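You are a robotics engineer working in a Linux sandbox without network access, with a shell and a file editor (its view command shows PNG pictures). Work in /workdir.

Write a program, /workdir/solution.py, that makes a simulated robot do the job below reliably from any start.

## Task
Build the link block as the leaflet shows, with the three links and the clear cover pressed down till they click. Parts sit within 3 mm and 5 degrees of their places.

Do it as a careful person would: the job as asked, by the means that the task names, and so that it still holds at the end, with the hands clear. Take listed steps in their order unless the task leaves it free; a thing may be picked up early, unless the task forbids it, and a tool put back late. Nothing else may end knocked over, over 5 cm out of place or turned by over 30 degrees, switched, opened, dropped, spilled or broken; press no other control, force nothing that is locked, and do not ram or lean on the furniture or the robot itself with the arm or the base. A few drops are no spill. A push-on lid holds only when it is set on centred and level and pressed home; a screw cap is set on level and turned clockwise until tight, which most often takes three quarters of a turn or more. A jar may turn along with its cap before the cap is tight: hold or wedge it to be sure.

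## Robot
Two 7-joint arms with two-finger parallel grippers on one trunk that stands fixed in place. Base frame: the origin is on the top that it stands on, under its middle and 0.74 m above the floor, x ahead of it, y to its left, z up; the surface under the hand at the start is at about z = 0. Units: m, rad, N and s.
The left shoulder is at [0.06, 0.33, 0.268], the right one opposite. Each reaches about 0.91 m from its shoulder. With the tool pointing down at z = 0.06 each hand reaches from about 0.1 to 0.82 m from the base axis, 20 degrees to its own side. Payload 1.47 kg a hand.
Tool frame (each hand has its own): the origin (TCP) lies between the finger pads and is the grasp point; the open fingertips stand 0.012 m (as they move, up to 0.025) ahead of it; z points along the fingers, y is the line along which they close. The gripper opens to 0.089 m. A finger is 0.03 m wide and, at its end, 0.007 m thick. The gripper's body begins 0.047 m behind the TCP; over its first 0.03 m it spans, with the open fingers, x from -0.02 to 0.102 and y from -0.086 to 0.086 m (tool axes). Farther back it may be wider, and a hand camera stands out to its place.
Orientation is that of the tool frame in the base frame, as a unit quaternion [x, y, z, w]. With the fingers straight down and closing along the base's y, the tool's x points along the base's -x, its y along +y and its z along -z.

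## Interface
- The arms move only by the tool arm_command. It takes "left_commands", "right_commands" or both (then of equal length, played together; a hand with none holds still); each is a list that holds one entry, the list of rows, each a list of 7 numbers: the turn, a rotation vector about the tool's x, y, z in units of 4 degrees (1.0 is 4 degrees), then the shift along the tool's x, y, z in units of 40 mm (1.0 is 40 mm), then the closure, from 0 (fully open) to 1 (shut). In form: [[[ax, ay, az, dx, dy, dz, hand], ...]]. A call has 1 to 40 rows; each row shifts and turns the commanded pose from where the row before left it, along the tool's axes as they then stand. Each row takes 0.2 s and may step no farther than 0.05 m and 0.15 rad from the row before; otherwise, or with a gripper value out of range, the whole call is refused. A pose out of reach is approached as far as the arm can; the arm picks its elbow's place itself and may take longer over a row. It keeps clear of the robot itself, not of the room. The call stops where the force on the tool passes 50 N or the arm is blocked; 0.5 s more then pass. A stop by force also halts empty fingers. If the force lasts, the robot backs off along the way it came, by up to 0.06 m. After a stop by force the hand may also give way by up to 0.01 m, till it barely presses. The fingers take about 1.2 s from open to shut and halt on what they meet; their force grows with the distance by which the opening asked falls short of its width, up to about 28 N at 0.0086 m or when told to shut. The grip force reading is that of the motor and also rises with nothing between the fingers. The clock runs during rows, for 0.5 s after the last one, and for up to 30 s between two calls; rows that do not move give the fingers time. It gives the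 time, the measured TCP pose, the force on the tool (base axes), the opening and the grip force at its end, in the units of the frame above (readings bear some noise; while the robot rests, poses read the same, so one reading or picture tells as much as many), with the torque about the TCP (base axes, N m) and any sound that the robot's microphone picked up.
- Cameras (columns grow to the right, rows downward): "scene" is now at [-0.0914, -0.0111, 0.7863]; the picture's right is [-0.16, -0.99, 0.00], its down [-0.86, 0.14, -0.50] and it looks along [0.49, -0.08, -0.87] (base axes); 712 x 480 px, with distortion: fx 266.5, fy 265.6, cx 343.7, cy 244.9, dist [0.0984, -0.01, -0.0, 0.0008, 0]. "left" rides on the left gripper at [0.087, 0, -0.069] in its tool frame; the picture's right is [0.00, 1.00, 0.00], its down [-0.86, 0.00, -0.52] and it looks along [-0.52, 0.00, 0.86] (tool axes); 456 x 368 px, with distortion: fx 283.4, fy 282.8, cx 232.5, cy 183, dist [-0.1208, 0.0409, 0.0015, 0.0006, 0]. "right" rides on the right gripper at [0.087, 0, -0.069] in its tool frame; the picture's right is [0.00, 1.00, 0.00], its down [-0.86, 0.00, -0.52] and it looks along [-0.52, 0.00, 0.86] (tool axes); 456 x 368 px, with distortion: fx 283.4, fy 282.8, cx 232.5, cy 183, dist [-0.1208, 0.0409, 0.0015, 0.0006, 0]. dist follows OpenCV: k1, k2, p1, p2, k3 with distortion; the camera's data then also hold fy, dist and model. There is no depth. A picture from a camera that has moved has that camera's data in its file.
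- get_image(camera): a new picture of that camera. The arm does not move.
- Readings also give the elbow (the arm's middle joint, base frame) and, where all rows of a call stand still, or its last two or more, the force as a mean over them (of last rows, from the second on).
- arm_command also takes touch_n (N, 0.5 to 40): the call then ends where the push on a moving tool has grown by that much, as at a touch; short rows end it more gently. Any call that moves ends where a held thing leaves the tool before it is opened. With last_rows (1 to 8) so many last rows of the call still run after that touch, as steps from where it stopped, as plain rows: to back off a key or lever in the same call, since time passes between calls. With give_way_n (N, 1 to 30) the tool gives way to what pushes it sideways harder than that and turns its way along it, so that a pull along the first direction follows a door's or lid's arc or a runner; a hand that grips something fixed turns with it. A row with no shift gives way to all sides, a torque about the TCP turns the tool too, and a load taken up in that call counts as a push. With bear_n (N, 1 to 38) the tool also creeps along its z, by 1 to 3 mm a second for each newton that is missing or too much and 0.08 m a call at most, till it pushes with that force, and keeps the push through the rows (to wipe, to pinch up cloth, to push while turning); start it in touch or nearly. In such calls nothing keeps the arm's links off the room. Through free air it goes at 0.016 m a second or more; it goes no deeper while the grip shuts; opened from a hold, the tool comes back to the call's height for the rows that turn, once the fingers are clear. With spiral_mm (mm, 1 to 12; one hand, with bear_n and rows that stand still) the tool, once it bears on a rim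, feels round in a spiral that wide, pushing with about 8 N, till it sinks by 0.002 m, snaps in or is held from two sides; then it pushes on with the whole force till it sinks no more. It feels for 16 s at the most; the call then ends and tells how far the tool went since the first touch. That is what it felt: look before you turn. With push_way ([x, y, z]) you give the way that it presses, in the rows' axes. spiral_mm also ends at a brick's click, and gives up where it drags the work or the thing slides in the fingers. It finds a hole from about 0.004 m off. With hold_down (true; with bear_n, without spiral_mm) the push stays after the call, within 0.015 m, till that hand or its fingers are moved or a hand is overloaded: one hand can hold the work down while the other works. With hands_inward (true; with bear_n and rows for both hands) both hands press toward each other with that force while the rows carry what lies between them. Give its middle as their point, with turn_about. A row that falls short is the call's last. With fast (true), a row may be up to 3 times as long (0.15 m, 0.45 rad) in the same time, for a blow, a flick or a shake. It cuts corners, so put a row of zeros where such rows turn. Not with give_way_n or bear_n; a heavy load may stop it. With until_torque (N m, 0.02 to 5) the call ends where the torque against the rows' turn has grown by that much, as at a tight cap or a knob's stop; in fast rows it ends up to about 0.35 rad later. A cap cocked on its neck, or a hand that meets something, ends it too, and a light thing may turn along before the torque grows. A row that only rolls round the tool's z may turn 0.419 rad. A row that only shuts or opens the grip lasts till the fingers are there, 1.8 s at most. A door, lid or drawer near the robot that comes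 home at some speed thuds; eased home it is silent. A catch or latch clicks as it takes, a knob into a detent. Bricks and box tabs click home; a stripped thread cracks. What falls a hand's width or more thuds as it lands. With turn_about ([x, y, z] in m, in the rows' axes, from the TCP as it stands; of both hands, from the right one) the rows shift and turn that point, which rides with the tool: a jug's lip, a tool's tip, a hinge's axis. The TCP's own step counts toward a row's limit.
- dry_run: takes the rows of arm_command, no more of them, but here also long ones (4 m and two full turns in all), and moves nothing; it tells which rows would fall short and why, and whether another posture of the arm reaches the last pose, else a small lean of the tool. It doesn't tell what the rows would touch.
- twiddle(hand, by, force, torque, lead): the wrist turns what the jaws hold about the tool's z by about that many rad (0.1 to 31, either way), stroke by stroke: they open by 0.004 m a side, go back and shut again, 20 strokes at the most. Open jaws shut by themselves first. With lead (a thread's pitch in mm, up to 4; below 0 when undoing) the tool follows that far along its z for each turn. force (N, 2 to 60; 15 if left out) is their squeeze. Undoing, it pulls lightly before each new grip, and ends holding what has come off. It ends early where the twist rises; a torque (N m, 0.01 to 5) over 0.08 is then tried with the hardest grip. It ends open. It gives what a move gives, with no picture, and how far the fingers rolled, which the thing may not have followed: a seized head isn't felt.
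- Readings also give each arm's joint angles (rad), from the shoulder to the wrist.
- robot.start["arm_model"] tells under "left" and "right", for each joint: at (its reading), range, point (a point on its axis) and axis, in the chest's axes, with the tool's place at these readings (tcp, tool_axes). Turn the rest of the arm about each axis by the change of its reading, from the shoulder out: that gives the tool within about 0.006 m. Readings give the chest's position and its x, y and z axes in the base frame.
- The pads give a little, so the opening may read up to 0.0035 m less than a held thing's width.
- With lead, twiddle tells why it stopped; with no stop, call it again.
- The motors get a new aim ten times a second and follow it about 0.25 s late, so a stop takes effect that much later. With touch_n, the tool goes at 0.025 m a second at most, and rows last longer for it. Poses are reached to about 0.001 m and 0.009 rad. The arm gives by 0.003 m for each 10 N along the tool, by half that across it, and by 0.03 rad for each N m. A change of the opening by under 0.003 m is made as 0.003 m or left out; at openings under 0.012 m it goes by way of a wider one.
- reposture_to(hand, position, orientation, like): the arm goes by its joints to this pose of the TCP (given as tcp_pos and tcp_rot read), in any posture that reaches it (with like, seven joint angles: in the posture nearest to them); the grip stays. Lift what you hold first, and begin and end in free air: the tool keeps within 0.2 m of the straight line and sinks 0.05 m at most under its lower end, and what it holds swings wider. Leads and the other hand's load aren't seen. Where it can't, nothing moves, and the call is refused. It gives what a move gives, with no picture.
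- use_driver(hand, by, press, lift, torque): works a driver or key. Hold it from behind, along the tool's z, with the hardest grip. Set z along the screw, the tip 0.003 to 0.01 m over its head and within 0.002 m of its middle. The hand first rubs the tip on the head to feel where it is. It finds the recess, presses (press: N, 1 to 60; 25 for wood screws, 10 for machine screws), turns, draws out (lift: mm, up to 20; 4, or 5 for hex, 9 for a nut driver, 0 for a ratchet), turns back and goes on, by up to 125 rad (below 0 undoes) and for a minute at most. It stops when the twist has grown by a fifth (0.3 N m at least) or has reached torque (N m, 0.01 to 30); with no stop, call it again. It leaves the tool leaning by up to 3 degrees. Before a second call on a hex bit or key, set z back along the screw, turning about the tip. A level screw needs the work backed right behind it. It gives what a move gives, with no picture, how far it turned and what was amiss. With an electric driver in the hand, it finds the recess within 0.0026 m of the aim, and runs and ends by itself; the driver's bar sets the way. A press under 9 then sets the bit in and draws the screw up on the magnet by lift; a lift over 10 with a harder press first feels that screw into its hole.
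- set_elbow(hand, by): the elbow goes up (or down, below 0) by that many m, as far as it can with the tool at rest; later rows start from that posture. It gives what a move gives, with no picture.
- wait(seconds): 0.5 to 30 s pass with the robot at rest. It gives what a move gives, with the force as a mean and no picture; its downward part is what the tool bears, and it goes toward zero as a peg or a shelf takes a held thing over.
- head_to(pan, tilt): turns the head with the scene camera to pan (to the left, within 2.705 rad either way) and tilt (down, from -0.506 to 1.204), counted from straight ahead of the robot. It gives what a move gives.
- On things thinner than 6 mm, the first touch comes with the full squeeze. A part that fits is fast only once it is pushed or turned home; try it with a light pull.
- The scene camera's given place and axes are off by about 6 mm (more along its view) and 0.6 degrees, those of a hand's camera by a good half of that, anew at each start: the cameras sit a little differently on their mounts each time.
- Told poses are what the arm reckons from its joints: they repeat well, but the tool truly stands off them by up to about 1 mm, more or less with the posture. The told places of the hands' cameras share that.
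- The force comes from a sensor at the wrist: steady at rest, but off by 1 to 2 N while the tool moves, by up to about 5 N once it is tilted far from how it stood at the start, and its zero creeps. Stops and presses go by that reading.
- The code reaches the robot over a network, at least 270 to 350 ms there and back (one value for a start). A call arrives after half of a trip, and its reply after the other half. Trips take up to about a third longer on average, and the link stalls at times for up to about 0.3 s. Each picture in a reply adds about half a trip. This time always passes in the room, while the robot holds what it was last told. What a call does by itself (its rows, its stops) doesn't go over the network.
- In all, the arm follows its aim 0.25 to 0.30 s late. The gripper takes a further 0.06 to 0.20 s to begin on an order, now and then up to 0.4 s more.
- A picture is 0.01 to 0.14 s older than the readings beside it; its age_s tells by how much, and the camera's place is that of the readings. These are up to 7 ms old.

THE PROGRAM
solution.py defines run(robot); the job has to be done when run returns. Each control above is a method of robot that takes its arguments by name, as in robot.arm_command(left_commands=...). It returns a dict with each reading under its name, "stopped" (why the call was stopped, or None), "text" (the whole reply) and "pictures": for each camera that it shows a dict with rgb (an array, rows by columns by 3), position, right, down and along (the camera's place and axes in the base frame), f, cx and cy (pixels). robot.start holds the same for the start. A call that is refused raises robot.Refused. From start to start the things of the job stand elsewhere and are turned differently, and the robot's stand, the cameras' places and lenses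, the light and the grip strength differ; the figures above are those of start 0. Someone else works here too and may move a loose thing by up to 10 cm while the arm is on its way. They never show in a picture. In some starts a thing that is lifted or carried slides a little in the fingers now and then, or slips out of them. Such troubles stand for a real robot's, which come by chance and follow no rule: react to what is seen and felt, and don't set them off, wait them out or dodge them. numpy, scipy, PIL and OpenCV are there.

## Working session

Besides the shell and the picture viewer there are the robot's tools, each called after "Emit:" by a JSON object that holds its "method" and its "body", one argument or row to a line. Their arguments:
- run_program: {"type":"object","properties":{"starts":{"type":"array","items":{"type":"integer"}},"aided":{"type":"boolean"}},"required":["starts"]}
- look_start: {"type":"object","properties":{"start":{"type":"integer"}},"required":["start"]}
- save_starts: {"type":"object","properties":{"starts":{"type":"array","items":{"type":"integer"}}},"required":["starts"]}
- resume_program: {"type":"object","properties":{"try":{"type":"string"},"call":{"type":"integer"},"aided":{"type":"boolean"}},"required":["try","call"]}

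Start 0 reads:
time_s: 0.0
left_tcp_pos: [0.3689, 0.1317, 0.3545]
left_tcp_rot: [0.0, 1.0, 0.0, 0.0]
left_ft_force: [0.0, 0.0, 0.0]
left_ft_torque: [0.0, 0.0, 0.0]
left_gripper_width: 0.0888
left_grasp_force: 0.2
left_joint angles: [1.066, -0.41, -0.387, 2.046, -0.152, 1.478, -2.421]
left_elbow: [0.0422, 0.403, 0.5561]
right_tcp_pos: [0.441, -0.1395, 0.28]
right_tcp_rot: [-0.001, 1.0, 0.0, 0.0]
right_ft_force: [0.0, 0.0, 0.0]
right_ft_torque: [0.0, 0.0, 0.0]
right_gripper_width: 0.0888
right_grasp_force: 0.1
right_joint angles: [1.456, -0.291, -0.887, 2.073, -0.236, 1.264, -2.482]
right_elbow: [0.0949, -0.3871, 0.5582]
chest position: [-0.0, 0.0001, 0.2681]
chest axes: [[1.0, 0.0004, 0.0], [-0.0004, 1.0, 0.0], [0.0, 0.0, 1.0]]
head pan, tilt: [-0.161, 1.049]
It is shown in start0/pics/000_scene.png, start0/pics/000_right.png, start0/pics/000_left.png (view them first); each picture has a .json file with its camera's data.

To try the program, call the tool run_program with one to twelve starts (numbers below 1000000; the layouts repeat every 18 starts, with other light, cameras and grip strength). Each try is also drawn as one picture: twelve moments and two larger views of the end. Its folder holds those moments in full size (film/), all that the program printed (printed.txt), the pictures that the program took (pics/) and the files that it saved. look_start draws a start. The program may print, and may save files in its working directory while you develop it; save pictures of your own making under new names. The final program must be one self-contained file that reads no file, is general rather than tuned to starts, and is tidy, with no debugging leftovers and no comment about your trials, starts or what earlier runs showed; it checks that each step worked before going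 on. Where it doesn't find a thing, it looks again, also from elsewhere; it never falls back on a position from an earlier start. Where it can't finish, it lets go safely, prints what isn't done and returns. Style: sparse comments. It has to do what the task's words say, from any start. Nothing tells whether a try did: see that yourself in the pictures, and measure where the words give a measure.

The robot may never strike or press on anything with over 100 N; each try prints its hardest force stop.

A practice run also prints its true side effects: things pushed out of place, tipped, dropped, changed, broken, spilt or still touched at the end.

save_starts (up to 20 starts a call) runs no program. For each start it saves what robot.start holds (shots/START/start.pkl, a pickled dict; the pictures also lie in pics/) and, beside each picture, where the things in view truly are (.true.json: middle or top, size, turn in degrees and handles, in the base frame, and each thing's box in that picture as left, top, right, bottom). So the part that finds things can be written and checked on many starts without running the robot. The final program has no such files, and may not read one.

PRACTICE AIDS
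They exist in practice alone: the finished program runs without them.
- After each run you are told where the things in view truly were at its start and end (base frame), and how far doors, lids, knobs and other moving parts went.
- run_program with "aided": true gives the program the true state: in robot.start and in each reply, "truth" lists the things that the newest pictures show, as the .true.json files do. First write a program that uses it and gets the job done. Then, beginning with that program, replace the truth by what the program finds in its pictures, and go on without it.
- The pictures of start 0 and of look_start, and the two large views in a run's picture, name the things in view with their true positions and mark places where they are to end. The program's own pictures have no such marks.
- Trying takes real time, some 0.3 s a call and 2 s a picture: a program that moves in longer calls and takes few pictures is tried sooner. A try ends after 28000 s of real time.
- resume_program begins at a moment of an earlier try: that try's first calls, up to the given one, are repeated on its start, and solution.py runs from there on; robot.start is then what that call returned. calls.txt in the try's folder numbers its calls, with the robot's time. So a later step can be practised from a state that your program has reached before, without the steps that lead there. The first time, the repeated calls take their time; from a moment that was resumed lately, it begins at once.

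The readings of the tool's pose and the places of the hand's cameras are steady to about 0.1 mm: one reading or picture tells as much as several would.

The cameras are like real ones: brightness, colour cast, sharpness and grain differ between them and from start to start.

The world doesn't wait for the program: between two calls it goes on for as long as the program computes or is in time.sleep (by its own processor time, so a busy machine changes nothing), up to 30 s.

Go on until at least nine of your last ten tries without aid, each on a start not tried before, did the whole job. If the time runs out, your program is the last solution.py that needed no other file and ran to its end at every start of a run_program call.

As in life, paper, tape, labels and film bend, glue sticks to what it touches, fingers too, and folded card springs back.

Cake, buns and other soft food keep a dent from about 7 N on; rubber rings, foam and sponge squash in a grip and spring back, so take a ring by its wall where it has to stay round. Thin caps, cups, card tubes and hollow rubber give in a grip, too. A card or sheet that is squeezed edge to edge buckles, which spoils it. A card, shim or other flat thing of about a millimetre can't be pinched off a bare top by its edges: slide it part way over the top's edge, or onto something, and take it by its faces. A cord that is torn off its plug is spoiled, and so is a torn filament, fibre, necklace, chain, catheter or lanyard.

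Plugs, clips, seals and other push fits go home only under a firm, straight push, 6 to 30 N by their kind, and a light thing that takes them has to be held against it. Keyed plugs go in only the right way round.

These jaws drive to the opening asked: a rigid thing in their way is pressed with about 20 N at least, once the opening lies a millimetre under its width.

```bash
cd /workdir; ls -laR . | head -50; cat start0/pics/*.json; nproc; free -g; python3 -c "import numpy, scipy, cv2, PIL; print(numpy.__version__, scipy.__version__, cv2.__version__, PIL.__version__)"; python3 --version
```

```text
.:
total 16
drwxr-xr-x  4 agent agent 4096 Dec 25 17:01 .
drwxr-xr-x 22 root  root  4096 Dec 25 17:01 ..
drwxr-xr-x  2 agent agent 4096 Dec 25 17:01 pics
drwxr-xr-x  3 agent agent 4096 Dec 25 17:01 start0

./pics:
total 8
drwxr-xr-x 2 agent agent 4096 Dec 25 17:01 .
drwxr-xr-x 4 agent agent 4096 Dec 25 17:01 ..

./start0:
total 12
drwxr-xr-x 3 agent agent 4096 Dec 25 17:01 .
drwxr-xr-x 4 agent agent 4096 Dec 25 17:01 ..
drwxr-xr-x 2 agent agent 4096 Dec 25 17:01 pics

./start0/pics:
total 980
drwxr-xr-x 2 agent agent   4096 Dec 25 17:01 .
drwxr-xr-x 3 agent agent   4096 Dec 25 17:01 ..
-rw-r--r-- 1 agent agent    271 Jan  1  1970 000_left.json
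-rw-r--r-- 1 agent agent 237130 Jan  1  1970 000_left.png
-rw-r--r-- 1 agent agent    271 Jan  1  1970 000_right.json
-rw-r--r-- 1 agent agent 269130 Jan  1  1970 000_right.png
-rw-r--r-- 1 agent agent    272 Jan  1  1970 000_scene.json
-rw-r--r-- 1 agent agent 471265 Jan  1  1970 000_scene.png
{"position": [0.2824, 0.1313, 0.4237], "right": [-0.0014, 1.0, -0.0008], "down": [0.8553, 0.0016, 0.5183], "along": [0.5183, 0.0, -0.8553], "f": 283.4, "cx": 232.5, "cy": 183.0, "fy": 282.8, "dist": [-0.1208, 0.0409, 0.0015, 0.0006, 0], "model": "radial", "age_s": 0.128}{"position": [0.354, -0.1391, 0.3486], "right": [-0.0027, 1.0, -0.0004], "down": [0.8553, 0.0026, 0.518], "along": [0.518, 0.001, -0.8553], "f": 283.4, "cx": 232.5, "cy": 183.0, "fy": 282.8, "dist": [-0.1208, 0.0409, 0.0015, 0.0006, 0], "model": "radial", "age_s": 0.118}{"position": [-0.0914, -0.0111, 0.7863], "right": [-0.1587, -0.9873, 0.0], "down": [-0.856, 0.1376, -0.4983], "along": [0.492, -0.0791, -0.867], "f": 266.5, "cx": 343.7, "cy": 244.9, "fy": 265.6, "dist": [0.0984, -0.01, -0.0, 0.0008, 0], "model": "radial", "age_s": 0.126}2
               total        used        free      shared  buff/cache   available
Mem:               3           0           3           0           0           3
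Swap:              0           0           0
2.3.5 1.16.1 4.12.0 12.3.0
Python 3.13.15
```

View /workdir/start0/pics/000_scene.png

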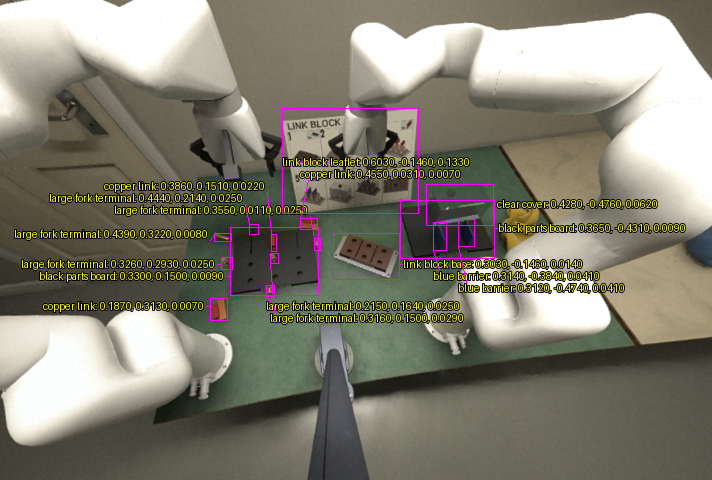

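View /workdir/start0/pics/000_right.png

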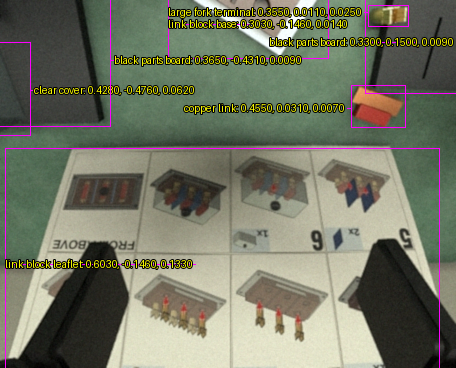

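View /workdir/start0/pics/000_left.png

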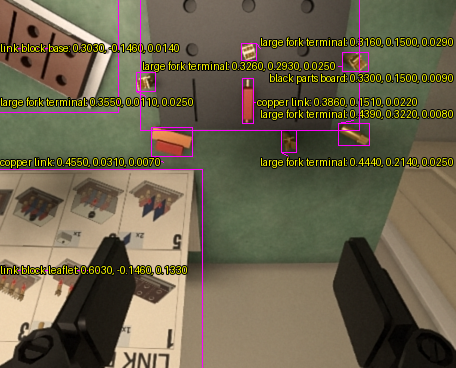

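Emit:
{"method": "save_starts", "body": {
  "starts": [0,1,2,3,4,5,6,7,8,9,10,11,12,13,14,15,16,17]
}}

```text
shots/0: start.pkl, pics/000_scene.true.json, pics/000_right.true.json, pics/000_left.true.json
shots/1: start.pkl, pics/000_scene.true.json, pics/000_right.true.json, pics/000_left.true.json
shots/2: start.pkl, pics/000_scene.true.json, pics/000_right.true.json, pics/000_left.true.json
shots/3: start.pkl, pics/000_scene.true.json, pics/000_right.true.json, pics/000_left.true.json
shots/4: start.pkl, pics/000_scene.true.json, pics/000_right.true.json, pics/000_left.true.json
shots/5: start.pkl, pics/000_scene.true.json, pics/000_right.true.json, pics/000_left.true.json
shots/6: start.pkl, pics/000_scene.true.json, pics/000_right.true.json, pics/000_left.true.json
shots/7: start.pkl, pics/000_scene.true.json, pics/000_right.true.json, pics/000_left.true.json
shots/8: start.pkl, pics/000_scene.true.json, pics/000_right.true.json, pics/000_left.true.json
shots/9: start.pkl, pics/000_scene.true.json, pics/000_right.true.json, pics/000_left.true.json
shots/10: start.pkl, pics/000_scene.true.json, pics/000_right.true.json, pics/000_left.true.json
shots/11: start.pkl, pics/000_scene.true.json, pics/000_right.true.json, pics/000_left.true.json
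shots/12: start.pkl, pics/000_scene.true.json, pics/000_right.true.json, pics/000_left.true.json
shots/13: start.pkl, pics/000_scene.true.json, pics/000_right.true.json, pics/000_left.true.json
shots/14: start.pkl, pics/000_scene.true.json, pics/000_right.true.json, pics/000_left.true.json
shots/15: start.pkl, pics/000_scene.true.json, pics/000_right.true.json, pics/000_left.true.json
shots/16: start.pkl, pics/000_scene.true.json, pics/000_right.true.json, pics/000_left.true.json
shots/17: start.pkl, pics/000_scene.true.json, pics/000_right.true.json, pics/000_left.true.json
```

Emit:
{"method": "look_start", "body": {
  "start": 1
}}

```text
time_s: 0.0
left_tcp_pos: [0.3848, 0.0729, 0.3511]
left_tcp_rot: [0.0, 1.0, 0.0, 0.001]
left_ft_force: [0.0, 0.0, 0.0]
left_ft_torque: [0.0, 0.0, 0.0]
left_gripper_width: 0.0888
left_grasp_force: 0.2
left_joint angles: [0.763, -0.218, -0.08, 1.916, -0.017, 1.44, -2.456]
left_elbow: [0.054, 0.341, 0.565]
right_tcp_pos: [0.408, -0.3458, 0.2791]
right_tcp_rot: [0.003, 1.0, 0.001, 0.0]
right_ft_force: [0.0, 0.0, 0.0]
right_ft_torque: [0.0, 0.0, 0.0]
right_gripper_width: 0.0888
right_grasp_force: 0.0
right_joint angles: [1.295, -0.946, -0.925, 2.26, -0.703, 1.576, -2.505]
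right_elbow: [0.041, -0.552, 0.4652]
chest position: [-0.0, 0.0001, 0.268]
chest axes: [[1.0, 0.0, 0.0], [0.0, 1.0, 0.0], [0.0, 0.0, 1.0]]
head pan, tilt: [-0.323, 1.087]
pictures: runs/002_start1/pics/000_scene.png, runs/002_start1/pics/000_right.png, runs/002_start1/pics/000_left.png
```

```bash
cd /workdir; ls -R shots/0; cat shots/0/pics/000_scene.true.json; echo; python3 -c "
import pickle
d=pickle.load(open('shots/0/start.pkl','rb'))
for k,v in d.items():
    if k!='pictures': print(k, repr(v))
for k,v in d['pictures'].items():
    print(k,{a:(b if a!='rgb' else b.shape) for a,b in v.items()})
"
```

```text
shots/0:
pics
start.pkl

shots/0/pics:
000_left.json
000_left.png
000_left.true.json
000_right.json
000_right.png
000_right.true.json
000_scene.json
000_scene.png
000_scene.true.json
{"time_s": 0.0, "things": [{"name": "link block base", "centre": [0.303, -0.146, 0.014], "size": [0.196, 0.104, 0.028], "yaw": -122.0, "tilt": 0, "foot_top_z": [0.0, 0.028], "box": [333, 233, 399, 279]}, {"name": "large fork terminal", "centre": [0.326, 0.293, 0.025], "size": [0.015, 0.016, 0.05], "yaw": 135.0, "tilt": 0, "foot_top_z": [0.0, 0.05], "box": [221, 257, 232, 269]}, {"name": "large fork terminal", "centre": [0.355, 0.011, 0.025], "size": [0.015, 0.016, 0.05], "yaw": -170.0, "tilt": 0, "foot_top_z": [0.0, 0.05], "box": [314, 238, 320, 250]}, {"name": "large fork terminal", "centre": [0.215, 0.164, 0.025], "size": [0.015, 0.016, 0.05], "yaw": -179.0, "tilt": 0, "foot_top_z": [0.0, 0.05], "box": [266, 285, 274, 296]}, {"name": "large fork terminal", "centre": [0.444, 0.214, 0.025], "size": [0.015, 0.016, 0.05], "yaw": -167.0, "tilt": 0, "foot_top_z": [0.0, 0.05], "box": [249, 224, 258, 234]}, {"name": "large fork terminal", "centre": [0.316, 0.15, 0.029], "size": [0.015,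 0.016, 0.05], "yaw": 109.0, "tilt": 0, "foot_top_z": [0.004, 0.054], "box": [270, 253, 278, 263]}, {"name": "large fork terminal", "centre": [0.439, 0.322, 0.008], "size": [0.015, 0.016, 0.05], "yaw": -25.0, "tilt": 89, "foot_top_z": [-0.001, 0.017], "box": [214, 233, 231, 241]}, {"name": "blue barrier", "centre": [0.314, -0.384, 0.041], "size": [0.004, 0.068, 0.074], "yaw": -91.0, "tilt": 2, "foot_top_z": [0.004, 0.078], "box": [433, 222, 446, 250]}, {"name": "blue barrier", "centre": [0.312, -0.474, 0.041], "size": [0.004, 0.068, 0.074], "yaw": -91.0, "tilt": 2, "foot_top_z": [0.004, 0.078], "box": [458, 219, 474, 246]}, {"name": "copper link", "centre": [0.187, 0.313, 0.007], "size": [0.014, 0.062, 0.036], "yaw": -77.0, "tilt": 90, "foot_top_z": [0.0, 0.014], "box": [210, 298, 227, 320]}, {"name": "copper link", "centre": [0.386, 0.151, 0.022], "size": [0.014, 0.062, 0.036], "yaw": -90.0, "tilt": 2, "foot_top_z": [0.004, 0.04], "box": [271, 234, 276, 251]}, {"name": "copper link", "centre": [0.455, 0.031, 0.007], "size": [0.014, 0.062, 0.036], "yaw": -16.0, "tilt": 90, "foot_top_z": [0.0, 0.014], "box": [300, 218, 317, 229]}, {"name": "clear cover", "centre": [0.428, -0.476, 0.062], "size": [0.167, 0.087, 0.105], "yaw": 91.0, "tilt": 90, "foot_top_z": [0.018, 0.105], "box": [426, 184, 493, 225]}, {"name": "link block leaflet", "centre": [0.603, -0.146, 0.133], "size": [0.42, 0.193, 0.265], "yaw": -90.0, "tilt": 0, "foot_top_z": [0.0, 0.265], "box": [282, 108, 418, 213]}, {"name": "black parts board", "centre": [0.33, 0.15, 0.009], "size": [0.26, 0.2, 0.018], "yaw": -90.0, "tilt": 0, "foot_top_z": [0.0, 0.018], "box": [230, 227, 318, 295]}, {"name": "black parts board", "centre": [0.365, -0.431, 0.009], "size": [0.26, 0.2, 0.018], "yaw": -91.0, "tilt": 0, "foot_top_z":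 [0.0, 0.018], "box": [400, 200, 494, 258]}]}
stopped None
text 'time_s: 0.0\nleft_tcp_pos: [0.3689, 0.1317, 0.3545]\nleft_tcp_rot: [0.0, 1.0, 0.0, 0.0]\nleft_ft_force: [0.0, 0.0, 0.0]\nleft_ft_torque: [0.0, 0.0, 0.0]\nleft_gripper_width: 0.0888\nleft_grasp_force: 0.2\nleft_joint angles: [1.066, -0.41, -0.387, 2.046, -0.152, 1.478, -2.421]\nleft_elbow: [0.0422, 0.403, 0.5561]\nright_tcp_pos: [0.441, -0.1395, 0.28]\nright_tcp_rot: [-0.001, 1.0, 0.0, 0.0]\nright_ft_force: [0.0, 0.0, 0.0]\nright_ft_torque: [0.0, 0.0, 0.0]\nright_gripper_width: 0.0888\nright_grasp_force: 0.1\nright_joint angles: [1.456, -0.291, -0.887, 2.073, -0.236, 1.264, -2.482]\nright_elbow: [0.0949, -0.3871, 0.5582]\nchest position: [-0.0, 0.0001, 0.2681]\nchest axes: [[1.0, 0.0004, 0.0], [-0.0004, 1.0, 0.0], [0.0, 0.0, 1.0]]\nhead pan, tilt: [-0.161, 1.049]'
time_s 0.0
left_tcp_pos [0.3689, 0.1317, 0.3545]
left_tcp_rot [0.0, 1.0, 0.0, 0.0]
left_ft_force [0.0, 0.0, 0.0]
left_ft_torque [0.0, 0.0, 0.0]
left_gripper_width 0.0888
left_grasp_force 0.2
left_joint angles [1.066, -0.41, -0.387, 2.046, -0.152, 1.478, -2.421]
left_elbow [0.0422, 0.403, 0.5561]
right_tcp_pos [0.441, -0.1395, 0.28]
right_tcp_rot [-0.001, 1.0, 0.0, 0.0]
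right_ft_force [0.0, 0.0, 0.0]
right_ft_torque [0.0, 0.0, 0.0]
right_gripper_width 0.0888
right_grasp_force 0.1
right_joint angles [1.456, -0.291, -0.887, 2.073, -0.236, 1.264, -2.482]
right_elbow [0.0949, -0.3871, 0.5582]
chest position [-0.0, 0.0001, 0.2681]
chest axes [[1.0, 0.0004, 0.0], [-0.0004, 1.0, 0.0], [0.0, 0.0, 1.0]]
head pan, tilt [-0.161, 1.049]
arm_model {'left': {'at': [1.0657, -0.40998, -0.38816, 2.04553, -0.15202, 1.47917, -2.42042], 'range': [[-3.05433, 3.05433], [-2.02458, 2.05949], [-3.05433, 3.05433], [-0.05236, 3.15905], [-3.05433, 3.05433], [-1.65806, 3.10669], [-3.05433, 3.05433]], 'point': [[0.06, 0.33, 0.0], [0.06, 0.33, 0.0], [0.0035, 0.4322, 0.2688], [0.0424, 0.4028, 0.2881], [0.3117, 0.1819, 0.3332], [0.3117, 0.1819, 0.3332], [0.3688, 0.1317, 0.2363]], 'axis': [[0.0, 0.0, -1.0], [0.8751, 0.4839, 0.0], [0.1929, -0.3487, -0.9172], [0.642, 0.7517, -0.1508], [-0.7482, 0.6572, 0.0911], [0.66, 0.7513, -0.0001], [-0.0003, 0.0004, 1.0]], 'slides': [False, False, False, False, False, False, False], 'tcp': [0.3689, 0.1317, 0.0865], 'tool_axes': [[-1.0, -0.0003, -0.0003], [-0.0003, 1.0, -0.0004], [0.0003, -0.0004, -1.0]]}, 'right': {'at': [1.45473, -0.2913, -0.88663, 2.0731, -0.23544, 1.26379, -2.48151], 'range': [[-3.05433, 3.05433], [-2.02458, 2.05949], [-3.05433, 3.05433], [-0.05236, 3.15905], [-3.05433, 3.05433], [-1.65806, 3.10669], [-3.05433, 3.05433]], 'point': [[0.06, -0.33, 0.0], [0.06, -0.33, 0.0], [0.0503, -0.4136, 0.2807], [0.0944, -0.3867, 0.2902], [0.381, -0.1864, 0.2586], [0.381, -0.1864, 0.2586], [0.441, -0.1396, 0.1616]], 'axis': [[0.0, 0.0, 1.0], [-0.9933, 0.1157, 0.0], [-0.0332, -0.2852, 0.9579], [-0.5419, 0.8105, 0.2225], [0.7521, 0.5858, -0.3021], [-0.6144, 0.789, 0.0002], [0.0, 0.0002, -1.0]], 'slides': [False, False, False, False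, False, False, False], 'tcp': [0.441, -0.1396, 0.0118], 'tool_axes': [[-1.0, -0.0015, 0.0], [-0.0015, 1.0, 0.0002], [0.0, 0.0002, -1.0]]}}
scene {'position': array([-0.0914, -0.0111,  0.7863]), 'right': array([-0.1587, -0.9873,  0.    ]), 'down': array([-0.856 ,  0.1376, -0.4983]), 'along': array([ 0.492 , -0.0791, -0.867 ]), 'f': 266.5, 'cx': 343.7, 'cy': 244.9, 'fy': 265.6, 'dist': array([ 0.0984, -0.01  , -0.    ,  0.0008,  0.    ]), 'model': 'radial', 'age_s': 0.126, 'rgb': (480, 712, 3)}
right {'position': array([ 0.354 , -0.1391,  0.3486]), 'right': array([-2.7e-03,  1.0e+00, -4.0e-04]), 'down': array([0.8553, 0.0026, 0.518 ]), 'along': array([ 0.518 ,  0.001 , -0.8553]), 'f': 283.4, 'cx': 232.5, 'cy': 183.0, 'fy': 282.8, 'dist': array([-0.1208,  0.0409,  0.0015,  0.0006,  0.    ]), 'model': 'radial', 'age_s': 0.118, 'rgb': (368, 456, 3)}
left {'position': array([0.2824, 0.1313, 0.4237]), 'right': array([-1.4e-03,  1.0e+00, -8.0e-04]), 'down': array([0.8553, 0.0016, 0.5183]), 'along': array([ 0.5183,  0.    , -0.8553]), 'f': 283.4, 'cx': 232.5, 'cy': 183.0, 'fy': 282.8, 'dist': array([-0.1208,  0.0409,  0.0015,  0.0006,  0.    ]), 'model': 'radial', 'age_s': 0.128, 'rgb': (368, 456, 3)}
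```

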